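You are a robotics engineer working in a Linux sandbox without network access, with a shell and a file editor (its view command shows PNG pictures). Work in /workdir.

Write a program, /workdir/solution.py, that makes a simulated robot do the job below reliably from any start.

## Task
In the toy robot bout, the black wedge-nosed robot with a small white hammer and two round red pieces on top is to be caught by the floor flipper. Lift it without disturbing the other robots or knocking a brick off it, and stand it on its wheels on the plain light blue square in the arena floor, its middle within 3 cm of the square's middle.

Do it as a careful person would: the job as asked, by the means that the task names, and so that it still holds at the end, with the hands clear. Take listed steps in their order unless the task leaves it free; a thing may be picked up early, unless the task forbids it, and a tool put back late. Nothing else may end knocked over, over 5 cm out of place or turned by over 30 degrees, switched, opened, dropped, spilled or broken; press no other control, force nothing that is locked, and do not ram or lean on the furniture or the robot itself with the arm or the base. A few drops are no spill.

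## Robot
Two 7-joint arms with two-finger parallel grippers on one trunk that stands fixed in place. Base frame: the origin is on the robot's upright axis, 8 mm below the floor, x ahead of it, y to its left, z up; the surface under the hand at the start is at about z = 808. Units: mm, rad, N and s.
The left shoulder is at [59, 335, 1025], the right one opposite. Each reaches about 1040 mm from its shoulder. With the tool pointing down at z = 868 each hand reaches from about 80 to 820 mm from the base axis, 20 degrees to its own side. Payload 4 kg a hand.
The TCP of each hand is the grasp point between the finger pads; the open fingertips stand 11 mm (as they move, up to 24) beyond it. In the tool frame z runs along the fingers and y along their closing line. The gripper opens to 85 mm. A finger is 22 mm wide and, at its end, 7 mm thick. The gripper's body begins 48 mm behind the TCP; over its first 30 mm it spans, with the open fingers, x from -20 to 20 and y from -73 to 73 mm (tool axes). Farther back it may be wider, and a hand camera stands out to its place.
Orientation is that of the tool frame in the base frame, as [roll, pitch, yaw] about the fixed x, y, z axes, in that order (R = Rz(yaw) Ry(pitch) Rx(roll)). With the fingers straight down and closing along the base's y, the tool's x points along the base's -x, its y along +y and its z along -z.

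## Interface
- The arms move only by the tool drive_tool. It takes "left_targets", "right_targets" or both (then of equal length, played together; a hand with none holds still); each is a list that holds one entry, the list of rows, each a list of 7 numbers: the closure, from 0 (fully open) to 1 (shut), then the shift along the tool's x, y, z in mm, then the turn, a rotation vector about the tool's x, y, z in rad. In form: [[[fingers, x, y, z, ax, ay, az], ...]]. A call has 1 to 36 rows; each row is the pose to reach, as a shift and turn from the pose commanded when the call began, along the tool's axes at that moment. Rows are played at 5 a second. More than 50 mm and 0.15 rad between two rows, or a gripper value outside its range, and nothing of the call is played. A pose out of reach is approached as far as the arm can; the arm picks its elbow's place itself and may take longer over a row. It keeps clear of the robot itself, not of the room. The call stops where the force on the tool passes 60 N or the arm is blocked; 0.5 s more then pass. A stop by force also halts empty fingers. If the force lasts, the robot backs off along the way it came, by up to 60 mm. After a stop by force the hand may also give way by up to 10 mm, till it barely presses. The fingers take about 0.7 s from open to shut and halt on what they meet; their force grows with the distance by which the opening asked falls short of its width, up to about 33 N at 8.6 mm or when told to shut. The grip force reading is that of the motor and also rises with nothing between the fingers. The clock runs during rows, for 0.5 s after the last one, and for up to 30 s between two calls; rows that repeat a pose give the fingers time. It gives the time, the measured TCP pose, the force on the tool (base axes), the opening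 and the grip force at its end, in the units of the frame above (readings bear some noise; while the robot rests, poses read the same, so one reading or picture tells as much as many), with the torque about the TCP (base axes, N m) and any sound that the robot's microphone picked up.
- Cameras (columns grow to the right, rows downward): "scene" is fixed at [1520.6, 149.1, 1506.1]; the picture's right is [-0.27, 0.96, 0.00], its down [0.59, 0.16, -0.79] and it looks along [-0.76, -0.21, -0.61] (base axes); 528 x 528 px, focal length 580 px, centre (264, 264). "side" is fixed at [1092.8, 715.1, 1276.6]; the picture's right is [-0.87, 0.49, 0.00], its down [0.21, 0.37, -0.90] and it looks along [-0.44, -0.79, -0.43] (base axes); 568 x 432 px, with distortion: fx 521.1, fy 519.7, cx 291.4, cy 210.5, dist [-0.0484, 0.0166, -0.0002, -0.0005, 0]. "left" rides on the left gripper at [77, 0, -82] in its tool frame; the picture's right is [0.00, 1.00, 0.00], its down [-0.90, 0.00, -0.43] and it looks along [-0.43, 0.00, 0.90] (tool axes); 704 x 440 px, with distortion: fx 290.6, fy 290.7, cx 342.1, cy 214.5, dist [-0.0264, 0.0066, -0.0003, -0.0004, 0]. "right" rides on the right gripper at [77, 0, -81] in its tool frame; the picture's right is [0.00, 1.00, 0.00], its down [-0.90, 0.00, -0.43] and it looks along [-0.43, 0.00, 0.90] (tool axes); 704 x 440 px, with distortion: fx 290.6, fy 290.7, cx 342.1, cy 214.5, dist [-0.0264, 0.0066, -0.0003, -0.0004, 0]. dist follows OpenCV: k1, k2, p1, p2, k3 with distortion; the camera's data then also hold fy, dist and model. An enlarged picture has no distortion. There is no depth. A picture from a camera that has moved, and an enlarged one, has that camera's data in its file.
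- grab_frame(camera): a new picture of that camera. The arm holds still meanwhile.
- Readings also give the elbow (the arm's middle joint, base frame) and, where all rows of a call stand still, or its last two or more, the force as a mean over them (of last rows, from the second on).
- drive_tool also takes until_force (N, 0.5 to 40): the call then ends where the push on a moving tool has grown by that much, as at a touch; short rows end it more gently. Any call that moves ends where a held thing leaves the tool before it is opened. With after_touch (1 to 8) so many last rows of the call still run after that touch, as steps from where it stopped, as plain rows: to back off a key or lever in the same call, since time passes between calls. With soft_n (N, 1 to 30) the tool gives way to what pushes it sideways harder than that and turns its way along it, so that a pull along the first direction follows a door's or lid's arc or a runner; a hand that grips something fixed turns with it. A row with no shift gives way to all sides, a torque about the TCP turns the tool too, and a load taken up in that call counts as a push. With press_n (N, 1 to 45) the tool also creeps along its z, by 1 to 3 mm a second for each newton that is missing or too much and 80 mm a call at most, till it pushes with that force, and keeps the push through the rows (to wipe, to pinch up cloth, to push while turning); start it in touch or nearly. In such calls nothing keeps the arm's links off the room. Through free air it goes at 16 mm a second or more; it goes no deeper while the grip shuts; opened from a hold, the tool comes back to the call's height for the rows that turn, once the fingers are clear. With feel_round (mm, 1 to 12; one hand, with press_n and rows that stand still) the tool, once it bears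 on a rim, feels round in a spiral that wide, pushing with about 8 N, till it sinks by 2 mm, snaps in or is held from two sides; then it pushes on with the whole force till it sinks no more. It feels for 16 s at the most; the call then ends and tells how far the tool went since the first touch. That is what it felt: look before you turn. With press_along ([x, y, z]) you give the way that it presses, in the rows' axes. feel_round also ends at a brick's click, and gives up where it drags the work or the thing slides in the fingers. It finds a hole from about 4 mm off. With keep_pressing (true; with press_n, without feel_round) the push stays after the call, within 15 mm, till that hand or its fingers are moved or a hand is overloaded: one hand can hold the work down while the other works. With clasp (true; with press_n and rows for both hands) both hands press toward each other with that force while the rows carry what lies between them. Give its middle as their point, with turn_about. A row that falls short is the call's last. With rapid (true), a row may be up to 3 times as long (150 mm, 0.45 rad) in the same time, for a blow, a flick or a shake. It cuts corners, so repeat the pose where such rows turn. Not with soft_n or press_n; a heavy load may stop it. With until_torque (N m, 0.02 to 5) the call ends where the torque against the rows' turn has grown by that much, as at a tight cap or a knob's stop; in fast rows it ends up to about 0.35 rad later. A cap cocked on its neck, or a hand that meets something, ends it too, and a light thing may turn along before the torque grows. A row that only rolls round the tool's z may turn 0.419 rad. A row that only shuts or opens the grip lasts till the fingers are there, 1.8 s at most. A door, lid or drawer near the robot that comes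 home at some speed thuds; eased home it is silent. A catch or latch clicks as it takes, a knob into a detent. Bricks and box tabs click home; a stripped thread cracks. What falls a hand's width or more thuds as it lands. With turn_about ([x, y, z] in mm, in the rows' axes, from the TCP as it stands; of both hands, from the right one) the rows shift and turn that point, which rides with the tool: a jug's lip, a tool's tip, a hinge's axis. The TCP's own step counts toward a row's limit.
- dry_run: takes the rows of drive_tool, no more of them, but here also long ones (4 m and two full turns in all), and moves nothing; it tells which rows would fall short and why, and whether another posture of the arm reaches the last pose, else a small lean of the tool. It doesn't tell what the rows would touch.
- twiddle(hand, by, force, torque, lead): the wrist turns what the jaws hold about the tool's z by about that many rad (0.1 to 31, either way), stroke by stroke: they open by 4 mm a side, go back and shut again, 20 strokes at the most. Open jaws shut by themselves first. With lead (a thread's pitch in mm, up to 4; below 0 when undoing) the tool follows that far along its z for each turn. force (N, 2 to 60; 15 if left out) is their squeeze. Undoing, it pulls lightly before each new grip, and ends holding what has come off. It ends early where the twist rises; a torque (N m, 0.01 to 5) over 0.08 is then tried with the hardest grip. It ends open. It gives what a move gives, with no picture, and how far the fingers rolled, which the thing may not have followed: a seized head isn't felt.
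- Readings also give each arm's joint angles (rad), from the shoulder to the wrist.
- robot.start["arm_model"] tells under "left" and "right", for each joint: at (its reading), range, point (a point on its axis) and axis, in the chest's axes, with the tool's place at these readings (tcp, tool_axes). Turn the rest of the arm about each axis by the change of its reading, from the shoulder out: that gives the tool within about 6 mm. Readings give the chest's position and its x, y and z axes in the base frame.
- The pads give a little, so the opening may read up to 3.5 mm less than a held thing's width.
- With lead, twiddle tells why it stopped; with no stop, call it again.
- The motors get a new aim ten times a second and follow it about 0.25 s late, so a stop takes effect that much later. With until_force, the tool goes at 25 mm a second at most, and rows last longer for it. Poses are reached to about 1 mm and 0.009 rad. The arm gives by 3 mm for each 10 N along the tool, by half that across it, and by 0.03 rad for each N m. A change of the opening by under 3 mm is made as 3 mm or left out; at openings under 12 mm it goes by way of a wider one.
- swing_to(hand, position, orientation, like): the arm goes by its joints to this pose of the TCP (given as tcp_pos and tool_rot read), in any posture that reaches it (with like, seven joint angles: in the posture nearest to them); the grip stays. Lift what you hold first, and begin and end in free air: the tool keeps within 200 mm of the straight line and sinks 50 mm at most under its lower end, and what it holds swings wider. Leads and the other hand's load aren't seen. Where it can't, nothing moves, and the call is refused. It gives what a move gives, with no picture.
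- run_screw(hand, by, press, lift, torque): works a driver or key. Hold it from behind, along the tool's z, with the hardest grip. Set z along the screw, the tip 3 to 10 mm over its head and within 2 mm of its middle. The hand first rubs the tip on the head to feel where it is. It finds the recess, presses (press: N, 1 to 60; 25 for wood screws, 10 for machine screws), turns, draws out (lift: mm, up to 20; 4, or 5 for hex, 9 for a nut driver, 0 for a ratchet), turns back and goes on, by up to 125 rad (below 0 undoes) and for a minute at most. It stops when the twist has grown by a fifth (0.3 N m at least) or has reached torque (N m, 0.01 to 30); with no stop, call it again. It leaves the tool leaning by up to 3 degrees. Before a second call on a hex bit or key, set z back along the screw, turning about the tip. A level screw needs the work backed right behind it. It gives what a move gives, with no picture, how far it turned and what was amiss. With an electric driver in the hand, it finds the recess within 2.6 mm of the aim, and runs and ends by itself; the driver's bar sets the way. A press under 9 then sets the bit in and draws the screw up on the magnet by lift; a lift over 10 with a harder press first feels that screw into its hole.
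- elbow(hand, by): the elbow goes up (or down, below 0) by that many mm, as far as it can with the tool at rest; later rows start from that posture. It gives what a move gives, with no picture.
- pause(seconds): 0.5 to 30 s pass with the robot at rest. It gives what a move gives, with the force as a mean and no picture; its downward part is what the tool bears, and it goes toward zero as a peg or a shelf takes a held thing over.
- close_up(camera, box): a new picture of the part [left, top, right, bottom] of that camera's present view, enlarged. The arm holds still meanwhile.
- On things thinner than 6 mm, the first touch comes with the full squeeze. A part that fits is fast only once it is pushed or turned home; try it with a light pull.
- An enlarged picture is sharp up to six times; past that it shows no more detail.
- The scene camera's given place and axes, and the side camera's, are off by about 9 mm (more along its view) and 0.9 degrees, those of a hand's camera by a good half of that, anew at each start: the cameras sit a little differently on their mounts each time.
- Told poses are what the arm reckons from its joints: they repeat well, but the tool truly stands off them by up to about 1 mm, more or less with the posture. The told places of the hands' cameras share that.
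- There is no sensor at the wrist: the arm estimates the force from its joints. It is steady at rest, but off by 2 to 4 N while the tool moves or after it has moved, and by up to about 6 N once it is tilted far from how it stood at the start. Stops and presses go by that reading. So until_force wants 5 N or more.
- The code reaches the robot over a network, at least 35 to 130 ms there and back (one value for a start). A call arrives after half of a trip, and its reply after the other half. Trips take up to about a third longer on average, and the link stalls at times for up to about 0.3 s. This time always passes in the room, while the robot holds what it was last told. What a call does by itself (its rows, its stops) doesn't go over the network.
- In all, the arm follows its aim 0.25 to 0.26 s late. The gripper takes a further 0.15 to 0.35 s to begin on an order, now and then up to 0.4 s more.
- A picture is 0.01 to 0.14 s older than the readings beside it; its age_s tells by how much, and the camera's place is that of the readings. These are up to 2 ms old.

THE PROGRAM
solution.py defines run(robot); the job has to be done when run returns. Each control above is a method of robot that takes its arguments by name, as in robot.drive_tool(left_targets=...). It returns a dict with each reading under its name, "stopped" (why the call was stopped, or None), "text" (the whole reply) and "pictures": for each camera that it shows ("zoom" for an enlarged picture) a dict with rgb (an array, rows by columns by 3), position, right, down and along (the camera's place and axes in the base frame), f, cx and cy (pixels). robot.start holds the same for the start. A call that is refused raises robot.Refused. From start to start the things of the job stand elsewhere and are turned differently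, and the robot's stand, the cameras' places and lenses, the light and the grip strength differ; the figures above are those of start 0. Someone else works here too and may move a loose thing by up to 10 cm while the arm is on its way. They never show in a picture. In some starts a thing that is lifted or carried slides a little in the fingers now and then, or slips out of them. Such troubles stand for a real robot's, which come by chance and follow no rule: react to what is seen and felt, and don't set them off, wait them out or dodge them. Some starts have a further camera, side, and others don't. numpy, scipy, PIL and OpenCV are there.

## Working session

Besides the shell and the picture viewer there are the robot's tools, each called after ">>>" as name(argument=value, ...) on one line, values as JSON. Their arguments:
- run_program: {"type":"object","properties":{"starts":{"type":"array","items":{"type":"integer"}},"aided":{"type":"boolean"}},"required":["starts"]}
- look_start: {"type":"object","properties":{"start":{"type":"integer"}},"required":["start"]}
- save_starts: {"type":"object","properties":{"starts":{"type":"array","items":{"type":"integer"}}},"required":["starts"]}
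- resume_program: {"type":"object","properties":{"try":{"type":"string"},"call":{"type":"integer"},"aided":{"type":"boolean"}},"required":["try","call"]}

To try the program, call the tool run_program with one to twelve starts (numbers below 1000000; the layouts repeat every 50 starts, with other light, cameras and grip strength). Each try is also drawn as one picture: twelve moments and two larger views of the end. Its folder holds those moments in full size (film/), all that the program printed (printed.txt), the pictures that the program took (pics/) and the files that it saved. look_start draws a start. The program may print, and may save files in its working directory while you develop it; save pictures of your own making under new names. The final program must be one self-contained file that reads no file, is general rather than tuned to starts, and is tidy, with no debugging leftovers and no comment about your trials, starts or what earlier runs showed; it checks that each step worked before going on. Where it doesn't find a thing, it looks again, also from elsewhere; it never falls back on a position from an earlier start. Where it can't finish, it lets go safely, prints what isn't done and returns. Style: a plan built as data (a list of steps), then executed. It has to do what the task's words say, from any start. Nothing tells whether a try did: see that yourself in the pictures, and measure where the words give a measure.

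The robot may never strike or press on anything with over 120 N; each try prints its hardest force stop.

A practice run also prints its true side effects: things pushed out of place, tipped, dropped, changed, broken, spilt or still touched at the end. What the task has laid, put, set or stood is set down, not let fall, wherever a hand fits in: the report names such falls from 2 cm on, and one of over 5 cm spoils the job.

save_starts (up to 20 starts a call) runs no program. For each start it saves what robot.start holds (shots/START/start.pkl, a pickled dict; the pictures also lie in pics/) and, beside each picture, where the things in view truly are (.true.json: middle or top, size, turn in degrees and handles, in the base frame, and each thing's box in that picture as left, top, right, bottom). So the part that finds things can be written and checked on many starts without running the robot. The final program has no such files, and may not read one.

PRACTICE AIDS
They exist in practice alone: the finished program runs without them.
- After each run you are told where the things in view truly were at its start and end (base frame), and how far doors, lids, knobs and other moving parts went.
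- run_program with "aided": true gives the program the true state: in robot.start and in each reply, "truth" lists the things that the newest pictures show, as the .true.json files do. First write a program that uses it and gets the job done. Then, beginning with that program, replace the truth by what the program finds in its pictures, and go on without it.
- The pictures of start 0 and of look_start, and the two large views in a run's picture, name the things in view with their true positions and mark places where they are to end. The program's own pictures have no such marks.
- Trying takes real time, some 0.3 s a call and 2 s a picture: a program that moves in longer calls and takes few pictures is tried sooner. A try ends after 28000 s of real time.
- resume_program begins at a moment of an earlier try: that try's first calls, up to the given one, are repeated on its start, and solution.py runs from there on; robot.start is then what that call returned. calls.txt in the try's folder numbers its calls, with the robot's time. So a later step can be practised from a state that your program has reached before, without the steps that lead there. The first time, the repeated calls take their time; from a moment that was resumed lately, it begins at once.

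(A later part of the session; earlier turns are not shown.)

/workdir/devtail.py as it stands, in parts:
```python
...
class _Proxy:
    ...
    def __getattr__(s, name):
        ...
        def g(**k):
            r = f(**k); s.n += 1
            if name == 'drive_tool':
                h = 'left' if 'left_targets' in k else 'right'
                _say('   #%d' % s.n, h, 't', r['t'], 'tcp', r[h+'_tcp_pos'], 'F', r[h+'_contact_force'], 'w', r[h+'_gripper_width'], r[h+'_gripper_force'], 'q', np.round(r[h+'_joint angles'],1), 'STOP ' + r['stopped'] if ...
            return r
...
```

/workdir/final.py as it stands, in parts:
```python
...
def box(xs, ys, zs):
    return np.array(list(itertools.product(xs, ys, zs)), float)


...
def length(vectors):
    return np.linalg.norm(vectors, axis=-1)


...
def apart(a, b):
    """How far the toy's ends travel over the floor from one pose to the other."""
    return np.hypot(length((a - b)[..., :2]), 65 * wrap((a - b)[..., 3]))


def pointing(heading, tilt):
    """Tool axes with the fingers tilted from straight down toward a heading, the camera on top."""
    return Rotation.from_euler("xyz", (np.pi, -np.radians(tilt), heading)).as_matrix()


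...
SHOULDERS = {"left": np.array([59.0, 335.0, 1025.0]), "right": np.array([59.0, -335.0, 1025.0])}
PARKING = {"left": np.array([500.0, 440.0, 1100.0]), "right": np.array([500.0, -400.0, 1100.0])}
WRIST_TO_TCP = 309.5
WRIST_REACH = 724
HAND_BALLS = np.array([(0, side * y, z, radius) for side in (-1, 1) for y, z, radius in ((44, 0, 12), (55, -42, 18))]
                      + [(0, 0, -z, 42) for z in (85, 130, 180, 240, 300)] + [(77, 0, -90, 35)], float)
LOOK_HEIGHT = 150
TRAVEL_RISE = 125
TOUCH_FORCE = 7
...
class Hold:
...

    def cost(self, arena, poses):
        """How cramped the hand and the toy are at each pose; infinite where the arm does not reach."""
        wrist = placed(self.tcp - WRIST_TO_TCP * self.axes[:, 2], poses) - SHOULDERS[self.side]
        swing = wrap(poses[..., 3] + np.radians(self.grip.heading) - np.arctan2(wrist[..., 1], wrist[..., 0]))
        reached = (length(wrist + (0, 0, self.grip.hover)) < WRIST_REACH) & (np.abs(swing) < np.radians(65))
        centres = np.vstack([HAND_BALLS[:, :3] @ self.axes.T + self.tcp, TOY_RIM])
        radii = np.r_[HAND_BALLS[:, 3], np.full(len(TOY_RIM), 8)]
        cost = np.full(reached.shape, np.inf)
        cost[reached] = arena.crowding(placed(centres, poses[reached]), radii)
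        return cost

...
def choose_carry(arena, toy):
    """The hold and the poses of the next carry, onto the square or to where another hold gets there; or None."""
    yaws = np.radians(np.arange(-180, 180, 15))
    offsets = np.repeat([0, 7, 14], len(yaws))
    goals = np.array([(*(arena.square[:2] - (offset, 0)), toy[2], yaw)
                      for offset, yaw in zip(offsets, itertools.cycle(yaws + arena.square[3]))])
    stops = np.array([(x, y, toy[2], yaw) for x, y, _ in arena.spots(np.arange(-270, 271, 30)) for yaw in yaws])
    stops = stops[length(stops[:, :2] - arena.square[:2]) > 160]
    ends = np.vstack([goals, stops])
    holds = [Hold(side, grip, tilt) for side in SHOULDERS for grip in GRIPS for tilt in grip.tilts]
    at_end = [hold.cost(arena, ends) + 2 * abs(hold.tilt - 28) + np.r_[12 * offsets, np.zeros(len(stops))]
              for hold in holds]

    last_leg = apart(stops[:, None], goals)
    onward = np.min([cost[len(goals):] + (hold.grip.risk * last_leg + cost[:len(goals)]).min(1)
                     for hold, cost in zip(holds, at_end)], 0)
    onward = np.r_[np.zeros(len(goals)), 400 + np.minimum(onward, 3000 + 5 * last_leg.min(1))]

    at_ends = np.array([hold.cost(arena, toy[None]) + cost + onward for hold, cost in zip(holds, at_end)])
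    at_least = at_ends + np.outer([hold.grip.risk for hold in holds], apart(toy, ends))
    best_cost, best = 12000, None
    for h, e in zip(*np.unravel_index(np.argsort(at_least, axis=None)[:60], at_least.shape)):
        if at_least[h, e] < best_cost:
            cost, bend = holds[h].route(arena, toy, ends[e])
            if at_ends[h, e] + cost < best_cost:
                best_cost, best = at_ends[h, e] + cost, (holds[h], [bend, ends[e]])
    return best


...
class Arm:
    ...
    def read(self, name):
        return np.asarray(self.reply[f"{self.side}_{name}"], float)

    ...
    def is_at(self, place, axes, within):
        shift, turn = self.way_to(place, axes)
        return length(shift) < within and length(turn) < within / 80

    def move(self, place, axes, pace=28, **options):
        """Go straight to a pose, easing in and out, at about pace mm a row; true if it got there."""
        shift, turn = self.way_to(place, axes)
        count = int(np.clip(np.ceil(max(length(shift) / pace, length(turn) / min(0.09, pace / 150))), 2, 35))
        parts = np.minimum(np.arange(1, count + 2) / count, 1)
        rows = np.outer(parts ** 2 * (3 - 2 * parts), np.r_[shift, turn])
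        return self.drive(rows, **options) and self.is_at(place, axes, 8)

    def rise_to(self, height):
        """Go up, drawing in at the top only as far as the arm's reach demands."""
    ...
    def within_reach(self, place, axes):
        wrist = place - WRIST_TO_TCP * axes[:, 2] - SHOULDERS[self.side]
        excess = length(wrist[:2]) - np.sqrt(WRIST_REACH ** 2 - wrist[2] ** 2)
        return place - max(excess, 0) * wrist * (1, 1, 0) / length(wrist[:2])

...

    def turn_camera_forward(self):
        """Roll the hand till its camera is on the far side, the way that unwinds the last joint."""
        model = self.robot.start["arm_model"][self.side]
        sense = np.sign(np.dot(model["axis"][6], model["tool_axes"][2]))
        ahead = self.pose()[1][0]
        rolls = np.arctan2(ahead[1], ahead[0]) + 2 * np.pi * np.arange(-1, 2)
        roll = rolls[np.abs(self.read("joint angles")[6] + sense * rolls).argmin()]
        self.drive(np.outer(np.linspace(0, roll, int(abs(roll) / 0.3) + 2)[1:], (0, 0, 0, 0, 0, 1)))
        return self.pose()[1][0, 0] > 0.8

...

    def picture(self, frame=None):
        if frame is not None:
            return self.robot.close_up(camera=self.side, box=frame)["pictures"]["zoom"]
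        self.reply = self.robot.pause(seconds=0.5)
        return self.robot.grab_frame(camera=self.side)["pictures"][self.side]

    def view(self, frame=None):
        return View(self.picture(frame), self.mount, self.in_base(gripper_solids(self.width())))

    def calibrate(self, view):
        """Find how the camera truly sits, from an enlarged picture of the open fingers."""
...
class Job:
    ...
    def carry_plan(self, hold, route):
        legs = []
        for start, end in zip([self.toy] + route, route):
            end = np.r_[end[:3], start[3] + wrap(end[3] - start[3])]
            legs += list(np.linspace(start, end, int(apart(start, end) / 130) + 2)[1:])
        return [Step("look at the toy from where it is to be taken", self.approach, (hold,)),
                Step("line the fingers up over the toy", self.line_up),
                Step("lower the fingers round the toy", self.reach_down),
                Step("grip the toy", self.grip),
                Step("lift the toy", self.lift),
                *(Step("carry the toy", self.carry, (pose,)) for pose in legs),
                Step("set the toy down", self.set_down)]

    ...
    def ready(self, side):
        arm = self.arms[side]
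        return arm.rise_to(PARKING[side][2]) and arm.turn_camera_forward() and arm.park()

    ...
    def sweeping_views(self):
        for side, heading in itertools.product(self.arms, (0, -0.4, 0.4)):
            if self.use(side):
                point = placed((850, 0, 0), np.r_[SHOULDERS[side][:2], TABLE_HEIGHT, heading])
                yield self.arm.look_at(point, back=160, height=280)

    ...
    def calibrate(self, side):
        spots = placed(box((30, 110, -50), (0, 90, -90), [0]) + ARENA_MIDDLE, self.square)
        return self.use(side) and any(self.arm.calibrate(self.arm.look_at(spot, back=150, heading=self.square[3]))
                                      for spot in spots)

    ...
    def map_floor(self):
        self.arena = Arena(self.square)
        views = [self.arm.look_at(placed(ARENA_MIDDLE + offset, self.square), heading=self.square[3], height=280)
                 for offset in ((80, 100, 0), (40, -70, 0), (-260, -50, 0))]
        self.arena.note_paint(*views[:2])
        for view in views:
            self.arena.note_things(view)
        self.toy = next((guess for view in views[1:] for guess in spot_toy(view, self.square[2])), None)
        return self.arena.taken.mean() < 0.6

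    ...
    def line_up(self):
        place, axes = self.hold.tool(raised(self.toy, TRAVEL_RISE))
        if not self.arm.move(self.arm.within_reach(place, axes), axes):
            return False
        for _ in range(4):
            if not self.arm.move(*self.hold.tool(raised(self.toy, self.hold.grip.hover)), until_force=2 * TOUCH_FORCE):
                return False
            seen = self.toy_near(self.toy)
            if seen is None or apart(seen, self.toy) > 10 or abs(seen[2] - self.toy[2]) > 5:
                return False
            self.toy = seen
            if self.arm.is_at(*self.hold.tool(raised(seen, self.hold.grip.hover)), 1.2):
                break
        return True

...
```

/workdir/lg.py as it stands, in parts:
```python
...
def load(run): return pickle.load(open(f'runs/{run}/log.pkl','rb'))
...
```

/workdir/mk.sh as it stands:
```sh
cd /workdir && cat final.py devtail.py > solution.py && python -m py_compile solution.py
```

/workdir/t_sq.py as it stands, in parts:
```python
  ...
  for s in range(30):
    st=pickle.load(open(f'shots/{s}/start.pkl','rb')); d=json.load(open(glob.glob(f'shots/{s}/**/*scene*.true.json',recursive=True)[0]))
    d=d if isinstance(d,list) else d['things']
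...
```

```bash
cd /workdir && head -150 runs/010_start1/log.txt | cut -c1-230
```

```text
STEP ready the left hand
   #1 left t 1.8 tcp [484.9, 245.5, 1088.3] F [0.5, 0.1, 1.2] w 85.1 0.1 q [-0.5  0.5 -1.1  1.4  0.4  1.6  2.5]  
   #2 left t 3.0 tcp [485.0, 246.0, 1099.8] F [1.1, 0.0, -1.4] w 85.1 0.1 q [-0.5  0.5 -1.1  1.3  0.4  1.6  2.6]  
   #3 left t 6.3 tcp [485.0, 245.7, 1099.4] F [-0.6, 0.5, 0.4] w 85.1 0.1 q [ 0.8  0.4  1.   1.4 -0.3  1.6  0.1]  
   #4 left t 8.6 tcp [501.1, 439.9, 1100.2] F [0.0, 0.4, 2.9] w 85.1 0.0 q [ 0.6  0.   1.   1.8 -0.3  1.   0.5]  
STEP ready the right hand
   #5 right t 10.4 tcp [428.1, -628.0, 1091.6] F [1.2, 1.5, -1.5] w 85.1 0.0 q [-0.4  0.4  0.4  1.2 -0.2  1.5 -2.3]  
   #6 right t 11.7 tcp [428.5, -629.0, 1099.7] F [1.5, 1.2, -1.2] w 85.1 0.1 q [-0.4  0.4  0.4  1.2 -0.2  1.6 -2.3]  
   #7 right t 15.2 tcp [428.2, -628.5, 1099.9] F [1.7, -0.3, 0.7] w 85.1 0.0 q [-1.1  0.5 -0.8  1.2  0.4  1.6  0.4]  
   #8 right t 17.8 tcp [501.4, -400.1, 1100.3] F [1.3, 0.7, -1.6] w 85.1 0.0 q [-1.2  0.1 -1.   1.7  0.   0.9  0.2]  
STEP find the blue square
    view 0
    spot_square 0.0 [929.23 319.36 804.    -0.04]
STEP calibrate the left hand's camera
   #10 left t 22.2 tcp [741.0, 64.7, 954.8] F [-1.5, 3.7, 2.1] w 85.1 0.0 q [ 0.9  0.8  0.8  1.4 -0.6  0.6  0. ]  
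    view 1
    fit_mount 0.7 (array([-8.58,  4.33,  8.9 ,  0.  ,  0.  ,  0.  ]), np.float64(0.96))
STEP measure the square
   #14 left t 27.0 tcp [867.8, 262.5, 1004.2] F [-2.1, -2.2, 2.6] w 85.1 0.0 q [ 0.3  1.   0.7  0.5 -0.7  1.2  0.1]  
    view 2
    spot_square 0.0 [931.16 317.89 804.    -0.03]
    fit_pose 0.0 (array([930.78, 319.78, 807.46,  -0.03]), np.float64(0.9051724137931034))
STEP map the floor
   #17 left t 30.2 tcp [879.9, 159.0, 1087.6] F [-1.3, 0.0, 1.2] w 85.1 0.1 q [ 0.4  1.   0.8  0.4 -0.6  1.2 -0.1]  
    view 3
   #20 left t 33.8 tcp [835.9, -10.2, 1087.0] F [-1.2, -0.1, 2.6] w 85.1 0.1 q [ 0.7  1.   0.9  0.5 -0.5  1.1 -0.3]  
    view 4
   #23 left t 38.2 tcp [535.0, 18.5, 1087.9] F [1.2, -0.3, 1.9] w 85.1 0.1 q [ 1.4  0.5  1.1  1.4 -0.3  1.  -0.4]  
    view 5
STEP calibrate the right hand's camera
   #26 left t 43.6 tcp [500.4, 439.3, 1101.5] F [-0.2, -1.2, 3.0] w 85.1 0.0 q [ 1.4 -0.2  1.6  1.8  0.1  1.   0.2]  
   #27 right t 48.4 tcp [744.0, 63.8, 958.1] F [-0.8, 2.3, 1.1] w 85.1 0.0 q [ 0.5  1.  -0.5  0.9  1.   1.  -1.2]  
    view 6
    fit_mount 0.6 (array([-1.3 ,  6.3 , -7.28, -0.  , -0.01,  0.01]), np.float64(0.96))
STEP find the wedge robot
   #31 right t 53.4 tcp [832.6, -192.2, 957.1] F [0.6, 2.9, 0.0] w 85.1 0.0 q [-0.1  1.  -0.8  0.8  0.8  1.  -0.4]  
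    view 7
    view 8
    fit_pose 0.1 (array([ 901.4 , -179.93,  807.33,   -1.57]), np.float64(0.8693586698337292))
STEP stand the wedge robot on the square
  PLAN 0.3 [ 901.4  -179.93  807.33   -1.57] ('right', 90, 35, [array([ 861.59, -150.59,  807.33,   -0.79]), array([ 861.59, -150.59,  807.33,   -0.79])])
STEP look at the toy from where it is to be taken
   #35 right t 56.7 tcp [831.0, -179.7, 957.7] F [1.9, 1.2, -0.6] w 85.1 0.1 q [ 0.   1.  -0.7  0.8  0.9  1.1 -0.6]  
    view 10
    view 11
    fit_pose 0.1 (array([ 901.47, -179.97,  806.98,   -1.57]), np.float64(0.8953229398663697))
STEP line the fingers up over the toy
   #39 right t 59.8 tcp [909.6, -172.4, 971.5] F [-0.2, 2.8, -0.4] w 85.1 0.1 q [ 0.2  1.2 -0.7  0.4  0.9  1.1 -0.4]  
   #40 right t 64.4 tcp [915.7, -170.6, 879.4] F [1.0, 2.3, 1.7] w 85.1 0.1 q [ 0.1  1.2 -0.6  0.5  1.   0.9 -0.5]  
    view 12
    fit_pose 0.0 (array([ 901.44, -179.92,  806.56,   -1.58]), np.float64(0.8064516129032258))
STEP lower the fingers round the toy
   #43 right t 68.4 tcp [915.2, -170.6, 846.1] F [2.6, 0.5, 1.5] w 85.1 0.1 q [ 0.1  1.3 -0.6  0.6  1.   0.9 -0.6]  
    view 13
    fit_pose 0.0 (array([ 901.5 , -179.8 ,  806.4 ,   -1.57]), np.float64(0.890625))
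STEP grip the toy
   #46 right t 71.0 tcp [915.4, -170.8, 847.5] F [3.3, 1.3, 1.4] w 78.7 39.6 q [ 0.1  1.3 -0.6  0.6  1.   0.9 -0.6]  
STEP lift the toy
   #48 right t 73.8 tcp [915.0, -170.1, 860.6] F [-0.4, 2.2, -2.0] w 78.7 39.7 q [ 0.1  1.3 -0.6  0.6  1.   0.9 -0.6]  
    view 14
    fit_pose 0.0 (array([ 901.65, -179.56,  819.87,   -1.57]), np.float64(0.9310344827586207))
STEP carry the toy
   #51 right t 78.0 tcp [864.9, -134.7, 862.4] F [0.4, 3.7, -0.2] w 78.7 40.0 q [-0.2  1.3 -1.1  0.8  0.8  0.9  0.4]  
    view 15
    fit_pose 0.0 (array([ 862.28, -150.98,  822.19,   -0.78]), np.float64(0.872093023255814))
STEP carry the toy
   #54 right t 80.6 tcp [863.7, -134.2, 862.9] F [-0.1, 3.3, 0.3] w 78.7 39.6 q [-0.2  1.3 -1.1  0.8  0.8  0.9  0.4]  
    view 16
    fit_pose 0.0 (array([ 860.88, -150.52,  821.86,   -0.78]), np.float64(0.9032258064516129))
STEP set the toy down
   #57 right t 84.2 tcp [864.5, -134.2, 847.5] F [-0.4, 2.9, 5.0] w 78.7 40.2 q [-0.2  1.3 -1.   0.8  0.8  0.8  0.4]  
STEP let go
   #58 right t 85.7 tcp [864.4, -134.1, 847.4] F [-0.3, 3.3, 2.0] w 85.1 0.2 q [-0.2  1.3 -1.   0.8  0.8  0.8  0.4]  
   #60 right t 88.8 tcp [863.9, -134.2, 894.9] F [-1.6, 3.1, -0.5] w 85.1 0.1 q [-0.2  1.2 -1.1  0.7  0.8  0.9  0.4]  
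   #61 right t 90.3 tcp [864.5, -134.6, 957.3] F [-0.5, 3.7, 0.0] w 85.1 0.0 q [-0.1  1.2 -1.1  0.6  0.8  1.   0.4]  
STEP see where the toy stands
   #62 right t 92.5 tcp [793.6, -166.2, 957.8] F [2.0, 1.4, -0.6] w 85.1 0.0 q [-0.1  0.9 -0.8  1.   0.8  0.9 -0.4]  
    view 17
    view 18
    fit_pose 0.0 (array([ 862.27, -151.43,  808.08,   -0.78]), np.float64(0.9481268011527377))
  PLAN 0.4 [ 862.27 -151.43  808.08   -0.78] ('left', 0, 45, [array([896.53,  84.18, 808.08,  -0.27]), array([930.78, 319.78, 808.08,   0.24])])
STEP look at the toy from where it is to be taken
   #66 right t 98.3 tcp [499.7, -398.7, 1100.7] F [1.0, 2.5, -0.1] w 85.1 0.0 q [-1.4  0.2 -1.4  1.7  0.2  1.  -0. ]  
   #67 left t 103.4 tcp [763.9, -11.6, 980.4] F [-3.0, 1.8, 2.1] w 85.1 0.0 q [ 3.1 -1.2  1.6  1.   1.4  1.2 -0.3]  
    view 20
    view 21
    fit_pose 0.1 (array([ 863.18, -151.14,  804.65,   -0.78]), np.float64(0.9090909090909091))
STEP line the fingers up over the toy
   #71 left t 105.8 tcp [764.8, -12.1, 981.1] F [-3.1, 2.2, 1.6] w 85.1 0.0 q [ 3.1 -1.2  1.6  1.   1.4  1.2 -0.3]  
FAILED line the fingers up over the toy
STEP let go
STEP see where the toy stands
   #72 left t 106.7 tcp [764.7, -12.3, 980.8] F [-3.0, 2.2, 1.4] w 85.1 0.1 q [ 3.1 -1.2  1.6  1.   1.4  1.2 -0.3]  
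    view 22
    view 23
    fit_pose 0.1 (array([ 863.47, -152.04,  803.98,   -0.78]), np.float64(0.9088145896656535))
  PLAN 0.3 [ 863.47 -152.04  803.98   -0.78] ('right', 90, 30, [array([ 861.59, -150.59,  803.98,   -0.79]), array([ 861.59, -150.59,  803.98,   -0.79])])
STEP look at the toy from where it is to be taken
   #76 left t 113.4 tcp [500.2, 439.6, 1100.7] F [1.3, -1.3, 1.3] w 85.1 0.1 q [ 1.8 -0.9  1.1  1.8  1.1  1.5 -0.7]  
   #77 right t 117.2 tcp [813.1, -200.8, 954.2] F [0.7, 2.4, 0.9] w 85.1 0.0 q [-0.2  1.1 -1.1  0.8  0.7  1.1  0.4]  
    view 25
    view 26
    fit_pose 0.1 (array([ 862.1 , -151.  ,  806.69,   -0.78]), np.float64(0.8454545454545455))
STEP line the fingers up over the toy
   #81 right t 120.5 tcp [862.8, -134.6, 971.2] F [0.2, 3.2, 1.4] w 85.1 0.0 q [ 0.   1.2 -1.   0.3  0.7  1.3  0.5]  
   #82 right t 125.0 tcp [866.4, -134.5, 878.6] F [-0.2, 2.6, 0.7] w 85.1 0.0 q [-0.1  1.3 -1.   0.6  0.8  1.   0.4]  
    view 27
    fit_pose 0.0 (array([ 862.33, -151.21,  806.18,   -0.78]), np.float64(0.8512396694214877))
STEP lower the fingers round the toy
   #85 right t 129.1 tcp [865.7, -133.9, 845.2] F [0.0, 2.3, 0.3] w 85.1 0.1 q [-0.1  1.3 -1.   0.6  0.8  1.   0.4]  
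    view 28
    fit_pose 0.0 (array([ 862.17, -151.16,  806.09,   -0.78]), np.float64(0.9438775510204082))
STEP grip the toy
   #88 right t 132.1 tcp [866.5, -134.2, 847.3] F [-0.1, 2.4, 1.8] w 78.7 39.8 q [-0.1  1.3 -1.   0.6  0.8  1.   0.4]  
STEP lift the toy
   #90 right t 134.8 tcp [865.5, -134.7, 860.8] F [0.9, 3.3, -2.1] w 78.7 39.6 q [-0.1  1.3 -1.   0.6  0.8  1.   0.4]  
    view 29
    fit_pose 0.0 (array([ 861.97, -151.85,  819.76,   -0.77]), np.float64(0.8833333333333333))
STEP carry the toy
   #93 right t 137.4 tcp [865.5, -132.8, 862.5] F [1.1, 2.7, -0.6] w 78.7 40.1 q [-0.1  1.3 -1.   0.6  0.8  1.   0.4]  
    view 30
    fit_pose 0.0 (array([ 861.57, -150.24,  821.03,   -0.78]), np.float64(0.8977272727272727))
STEP carry the toy
   #96 right t 140.1 tcp [865.5, -132.9, 862.2] F [1.1, 2.6, -0.7] w 78.7 39.6 q [-0.1  1.3 -1.   0.6  0.8  1.   0.4]  
    view 31
    fit_pose 0.0 (array([ 861.61, -150.29,  821.  ,   -0.78]), np.float64(0.9085714285714286))
STEP set the toy down
   #99 right t 143.7 tcp [866.3, -133.9, 847.0] F [0.3, 2.6, 4.5] w 78.7 39.6 q [-0.1  1.3 -1.   0.6  0.8  1.   0.4]  
STEP let go
   #100 right t 144.9 tcp [865.7, -133.3, 843.7] F [-0.9, 2.3, 0.7] w 85.1 0.0 q [-0.1  1.3 -1.   0.6  0.8  1.   0.4]  
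   #102 right t 147.9 tcp [865.3, -133.0, 894.0] F [-1.2, 3.2, -0.5] w 85.1 0.1 q [-0.1  1.3 -1.   0.6  0.7  1.   0.4]  
   #103 right t 149.3 tcp [865.7, -133.5, 957.0] F [0.6, 2.9, 1.7] w 85.1 0.1 q [ 0.   1.2 -1.   0.4  0.7  1.2  0.5]  
STEP see where the toy stands
   #104 right t 151.6 tcp [794.6, -167.3, 957.5] F [0.4, 2.6, 0.1] w 85.1 0.1 q [-0.1  0.9 -0.8  1.   0.8  0.9 -0.4]  
    view 32
    view 33
    fit_pose 0.0 (array([ 861.02, -149.4 ,  808.07,   -0.79]), np.float64(0.94))
  PLAN 0.4 [ 861.02 -149.4   808.07   -0.79] ('left', 0, 45, [array([895.9 ,  85.19, 808.07,  -0.28]), array([930.78, 319.78, 808.07,   0.24])])
STEP look at the toy from where it is to be taken
   #108 right t 157.4 tcp [499.6, -398.4, 1100.5] F [1.3, 3.3, -2.1] w 85.1 0.0 q [-1.4  0.2 -1.3  1.7  0.2  0.9  0. ]  
   #109 left t 161.8 tcp [764.0, -14.6, 981.3] F [-0.7, 1.4, 0.8] w 85.1 0.0 q [ 3.1 -1.2  1.6  1.   1.4  1.2 -0.3]  
    view 35
    view 36
    fit_pose 0.1 (array([ 862.32, -150.07,  804.16,   -0.79]), np.float64(0.918918918918919))
STEP line the fingers up over the toy
   #113 left t 164.2 tcp [764.3, -14.9, 981.8] F [-0.3, 1.7, 0.6] w 85.1 0.1 q [ 3.1 -1.2  1.6  1.   1.4  1.2 -0.3]  
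FAILED line the fingers up over the toy
STEP let go
STEP see where the toy stands
   #114 left t 165.0 tcp [764.2, -15.5, 981.5] F [-0.5, 2.0, -0.4] w 85.1 0.1 q [ 3.1 -1.2  1.6  1.   1.4  1.2 -0.3]  
```

```bash
cd /workdir && python - <<'E'
import pickle
st=pickle.load(open('shots/1/start.pkl','rb')); print(st['arm_model']['left']['range'],st['arm_model']['right']['range'])
import numpy as np
Q=np.array([[pickle.load(open(f'shots/{s}/start.pkl','rb'))[h+'_joint angles'] for h in('left','right')] for s in range(30)]); print(Q.min(0),Q.max(0))
s=open('final.py').read()
def rep(a,b):
    global s
    assert s.count(a)==1,(s.count(a),a); s=s.replace(a,b)
rep('''PARKING = {"left": np.array([500.0, 440.0, 1100.0]), "right": np.array([500.0, -400.0, 1100.0])}
''','''PARKING = {"left": np.array([540.0, 520.0, 1090.0]), "right": np.array([540.0, -520.0, 1090.0])}
EASY_POSTURE = np.array([0.0, 0.5, 0.0, 1.4, 0.0, 1.2, 0.0])
''')
rep("WRIST_REACH = 724\n","WRIST_REACH = 724\nWRIST_NEAREST = 440\n")
a=s.index('    def turn_camera_forward'); b=s.index('    def picture(self')
s=s[:a]+'''    def unwind(self):
        """Swing to the parking place, camera forward, in a posture well inside the joints' ranges."""
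        place, axes = PARKING[self.side], pointing(0, 10)
        self.reply = self.robot.swing_to(hand=self.side, position=place.tolist(), like=EASY_POSTURE.tolist(),
                                         orientation=Rotation.from_matrix(axes).as_euler("xyz").tolist())
        return self.is_at(place, axes, 15)

    def park(self):
        self.move(PARKING[self.side], pointing(0, 10))
        return self.rise_to(PARKING[self.side][2]) and self.unwind()

    def look_at(self, point, heading=None, height=LOOK_HEIGHT, tilt=25):
        """Take a view that has a point of the floor just above its middle, at a tilt that suits the arm."""
        if heading is None:
            heading = np.arctan2(*(point - SHOULDERS[self.side])[1::-1])
        options = []
        for trial in range(0, 51):
            axes = pointing(heading, trial)
            eye, sight = axes @ HAND_CAMERA, axes @ LINE_OF_SIGHT
            place = point + sight * (height + eye[2]) / sight[2] - eye
            near = WRIST_NEAREST - length((place - WRIST_TO_TCP * axes[:, 2] - SHOULDERS[self.side])[:2])
            reached = self.within_reach(place, axes)
            options.append((abs(trial - tilt) + max(near, 0) + length(reached - place), reached, axes))
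        self.move(*min(options, key=lambda option: option[0])[1:])
        return self.view()

'''+s[b:]
rep("LOOK_HEIGHT = 150\n","HAND_CAMERA = np.array([77.0, 0.0, -82.0])\nLINE_OF_SIGHT = np.array([-0.34, 0.0, 0.94])\nLOOK_HEIGHT = 150\n")
rep("arm.turn_camera_forward() and arm.park()","arm.unwind()")
rep("yield self.arm.look_at(point, back=160, height=280)","yield self.arm.look_at(point, height=280)")
rep('''any(self.arm.calibrate(self.arm.look_at(spot, back=150, heading=self.square[3]))
                                      for spot in spots)''','''any(self.arm.calibrate(self.arm.look_at(spot, self.square[3], tilt=40))
                                      for spot in spots)''')
rep("box((30, 110, -50), (0, 90, -90), [0])","box((30, -40, 110), (0, 90, -90), [0])")
rep("((80, 100, 0), (40, -70, 0), (-260, -50, 0))","((60, 100, 0), (40, -80, 0), (-260, -50, 0))")
rep('''    def cost(self, arena, poses):
        """How cramped the hand and the toy are at each pose; infinite where the arm does not reach."""''','''    def cost(self, arena, poses, spare=0):
        """How cramped the hand and the toy are at each pose; infinite without so much reach to spare."""''')
rep("< WRIST_REACH) & (np","< WRIST_REACH - spare) & (np")
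rep('''    at_end = [hold.cost(arena, ends) + 2 * abs(hold.tilt - 28) + np.r_[12 * offsets, np.zeros(len(stops))]
              for hold in holds]
''','''    spare = np.repeat([4, 25], [len(goals), len(stops)])
    at_end = [hold.cost(arena, ends, spare) + 2 * abs(hold.tilt - 28) + np.pad(12 * offsets, (0, len(stops)))
              for hold in holds]
''')
rep("int(apart(start, end) / 130) + 2)[1:])","int(apart(start, end) / 130 + 1.99))[1:])")
rep("abs(seen[2] - self.toy[2]) > 5","abs(seen[2] - self.toy[2]) > 8")
open('final.py','w').write(s)
s=open('devtail.py').read()
rep("if name == 'drive_tool':","if name in ('drive_tool', 'swing_to'):")
rep("h = 'left' if 'left_targets' in k else 'right'","h = k.get('hand') or ('left' if 'left_targets' in k else 'right')")
rep("'   #%d' % s.n, h,","'   #%d' % s.n, name[:2], h,")
open('devtail.py','w').write(s)
E
sh mk.sh
```

```text
[[-3.05433, 3.05433], [-2.19911, 2.19911], [-3.05433, 3.05433], [0.03491, 2.53073], [-3.05433, 3.05433], [-2.04204, 2.04204], [-3.05433, 3.05433]] [[-3.05433, 3.05433], [-2.19911, 2.19911], [-3.05433, 3.05433], [0.03491, 2.53073], [-3.05433, 3.05433], [-2.04204, 2.04204], [-3.05433, 3.05433]]
[[-0.845 -0.785 -1.539  1.306 -0.339  1.269 -2.801]
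 [-0.86   0.079 -1.372  1.19  -0.314  1.306 -2.461]] [[2.229 0.538 1.408 1.632 0.752 1.775 2.812]
 [0.23  0.552 0.791 1.728 0.541 1.623 2.601]]
```

>>> run_program(starts=[1,16])

```text
start 1: the program ran to its end; ended at 188 s after 122 calls; force stops 0; side effects: none; picture: runs/011_start1/film.png
truly, at the start (base frame, mm): black wedge toy robot middle [901.0, -179.0, 829.0], turned -90.0 degrees; blue floor flipper square top [931.0, 321.0, 807.0], turned -91.0 degrees; yellow armour brick middle [585.0, 162.0, 849.0], turned -21.0 degrees; trophy cup middle [526.0, -732.0, 860.0], turned -101.0 degrees; grey flywheel middle [626.0, 146.0, 851.0], turned to 0.0 degrees (shut 0.0, open 360.0); red spinner toy robot rear wheels middle [589.0, 161.0, 819.0], turned to 0.0 degrees (shut 0.0, open 360.0); red spinner toy robot middle [618.0, 150.0, 828.0], turned -21.0 degrees; thin black rod middle [626.0, 279.0, 809.0], turned -91.0 degrees; red spinner toy robot front wheels middle [630.0, 145.0, 819.0], turned to 0.0 degrees (shut 0.0, open 360.0); blue armour brick middle [540.0, -407.0, 849.0], turned 9.0 degrees; white flipper toy robot rear wheels middle [543.0, -407.0, 819.0], turned to -0.0 degrees (shut 0.0, open 360.0); red score dial middle [540.0, -859.0, 824.0], turned to 0.0 degrees (shut 0.0, open 200.0); white flipper toy robot middle [580.0, -401.0, 826.0], turned 9.0 degrees; blue armour brick middle [576.0, -35.0, 849.0], turned 24.0 degrees; grey scoop of the white robot middle [597.0, -399.0, 832.0], turned to -0.0 degrees (shut 0.0, open 70.0); white flipper toy robot front wheels middle [587.0, -400.0, 819.0], turned to -0.0 degrees (shut 0.0, open 360.0)
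truly, at the end (base frame, mm): black wedge toy robot middle [930.0, 322.0, 829.0], turned 14.0 degrees; blue floor flipper square top [931.0, 321.0, 807.0], turned -91.0 degrees; blue armour brick middle [540.0, -407.0, 849.0], turned 9.0 degrees; grey scoop of the white robot middle [597.0, -399.0, 832.0], turned to -0.0 degrees (shut 0.0, open 70.0); white flipper toy robot middle [580.0, -401.0, 826.0], turned 9.0 degrees; white flipper toy robot rear wheels middle [543.0, -407.0, 819.0], turned to -0.0 degrees (shut 0.0, open 360.0); white flipper toy robot front wheels middle [587.0, -400.0, 819.0], turned to -0.0 degrees (shut 0.0, open 360.0); trophy cup middle [526.0, -732.0, 860.0], turned -101.0 degrees; sponge middle [720.0, -377.0, 823.0]; bell plunger middle [825.0, -589.0, 868.0], slid to -0.0 (shut 0.0, open 6.0); dial middle [818.0, -459.0, 855.0], turned to 0.0 degrees (shut 0.0, open 355.0); thin black rod middle [626.0, 279.0, 809.0], turned -91.0 degrees; kitchen timer middle [818.0, -459.0, 824.0], turned -81.0 degrees; bout bell middle [825.0, -589.0, 833.0], turned -91.0 degrees; red score dial middle [540.0, -859.0, 824.0], turned to 0.0 degrees (shut 0.0, open 200.0); yellow armour brick middle [585.0, 162.0, 849.0], turned -21.0 degrees
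truly, parts that move: grey flywheel turns from 0 (shut) to 360 (open) degrees: 0 at the start, 0 to 0 on the way, 0 at the end; red spinner toy robot rear wheels turns from 0 (shut) to 360 (open) degrees: 0 at the start, 0 to 0 on the way, 0 at the end; red spinner toy robot front wheels turns from 0 (shut) to 360 (open) degrees: 0 at the start, 0 to 0 on the way, 0 at the end; white flipper toy robot rear wheels turns from 0 (shut) to 360 (open) degrees: -0 at the start, -0 to -0 on the way, -0 at the end; red score dial turns from 0 (shut) to 200 (open) degrees: 0 at the start, 0 to 0 on the way, 0 at the end; grey scoop of the white robot turns from 0 (shut) to 70 (open) degrees: -0 at the start, -0 to -0 on the way, -0 at the end; white flipper toy robot front wheels turns from 0 (shut) to 360 (open) degrees: -0 at the start, -0 to -0 on the way, -0 at the end; blue score dial turns from 0 (shut) to 200 (open) degrees: 0 at the start, 0 to 0 on the way, 0 at the end
Could not lower the fingers round the toy: letting go and looking again.
The wedge robot stands 2 mm from the square's middle.

start 16: the program ran to its end; ended at 175 s after 111 calls; force stops 0; side effects: none; picture: runs/011_start16/film.png
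truly, at the start (base frame, mm): black wedge toy robot middle [829.0, -175.0, 831.0], turned -90.0 degrees; blue floor flipper square top [934.0, 367.0, 809.0], turned -91.0 degrees; yellow armour brick middle [591.0, 204.0, 851.0], turned -21.0 degrees; grey flywheel middle [632.0, 189.0, 853.0], turned to 0.0 degrees (shut 0.0, open 360.0); red spinner toy robot rear wheels middle [594.0, 203.0, 821.0], turned to 0.0 degrees (shut 0.0, open 360.0); red spinner toy robot middle [623.0, 192.0, 831.0], turned -21.0 degrees; red spinner toy robot front wheels middle [636.0, 187.0, 821.0], turned to 0.0 degrees (shut 0.0, open 360.0); thin black rod middle [630.0, 321.0, 811.0], turned -91.0 degrees; blue armour brick middle [584.0, 6.0, 851.0], turned 24.0 degrees; grey scoop of the green robot middle [637.0, 30.0, 834.0], turned to -0.0 degrees (shut 0.0, open 70.0); green flipper toy robot middle [622.0, 23.0, 828.0], turned 24.0 degrees; green flipper toy robot rear wheels middle [588.0, 8.0, 821.0], turned to -0.0 degrees (shut 0.0, open 360.0); green flipper toy robot front wheels middle [628.0, 26.0, 821.0], turned to -0.0 degrees (shut 0.0, open 360.0); trophy cup middle [543.0, -690.0, 862.0], turned -101.0 degrees; blue armour brick middle [552.0, -366.0, 851.0], turned 9.0 degrees; white flipper toy robot rear wheels middle [556.0, -365.0, 821.0], turned to -0.0 degrees (shut 0.0, open 360.0)
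truly, at the end (base frame, mm): black wedge toy robot middle [934.0, 367.0, 831.0], turned 15.0 degrees; blue floor flipper square top [934.0, 367.0, 809.0], turned -91.0 degrees; blue armour brick middle [552.0, -366.0, 851.0], turned 9.0 degrees; trophy cup middle [543.0, -690.0, 862.0], turned -101.0 degrees; white flipper toy robot middle [593.0, -359.0, 828.0], turned 9.0 degrees; white flipper toy robot rear wheels middle [556.0, -365.0, 821.0], turned to -0.0 degrees (shut 0.0, open 360.0); grey scoop of the white robot middle [610.0, -356.0, 834.0], turned to -0.0 degrees (shut 0.0, open 70.0); white flipper toy robot front wheels middle [600.0, -358.0, 821.0], turned to -0.0 degrees (shut 0.0, open 360.0); thin black rod middle [630.0, 321.0, 811.0], turned -91.0 degrees; sponge middle [732.0, -333.0, 826.0]; dial middle [831.0, -414.0, 857.0], turned to 0.0 degrees (shut 0.0, open 355.0); red score dial middle [559.0, -818.0, 826.0], turned to 0.0 degrees (shut 0.0, open 200.0); bout bell middle [840.0, -544.0, 835.0], turned -91.0 degrees; yellow armour brick middle [591.0, 204.0, 851.0], turned -21.0 degrees; kitchen timer middle [831.0, -414.0, 827.0], turned -81.0 degrees; grey flywheel middle [632.0, 189.0, 853.0], turned to 0.0 degrees (shut 0.0, open 360.0)
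truly, parts that move: grey flywheel turns from 0 (shut) to 360 (open) degrees: 0 at the start, 0 to 0 on the way, 0 at the end; red spinner toy robot rear wheels turns from 0 (shut) to 360 (open) degrees: 0 at the start, 0 to 0 on the way, 0 at the end; red spinner toy robot front wheels turns from 0 (shut) to 360 (open) degrees: 0 at the start, 0 to 0 on the way, 0 at the end; grey scoop of the green robot turns from 0 (shut) to 70 (open) degrees: -0 at the start, -0 to -0 on the way, -0 at the end; green flipper toy robot rear wheels turns from 0 (shut) to 360 (open) degrees: -0 at the start, -0 to -0 on the way, -0 at the end; green flipper toy robot front wheels turns from 0 (shut) to 360 (open) degrees: -0 at the start, -0 to -0 on the way, -0 at the end; white flipper toy robot rear wheels turns from 0 (shut) to 360 (open) degrees: -0 at the start, -0 to -0 on the way, -0 at the end; grey scoop of the white robot turns from 0 (shut) to 70 (open) degrees: -0 at the start, -0 to -0 on the way, -0 at the end
The wedge robot stands 1 mm from the square's middle.
```

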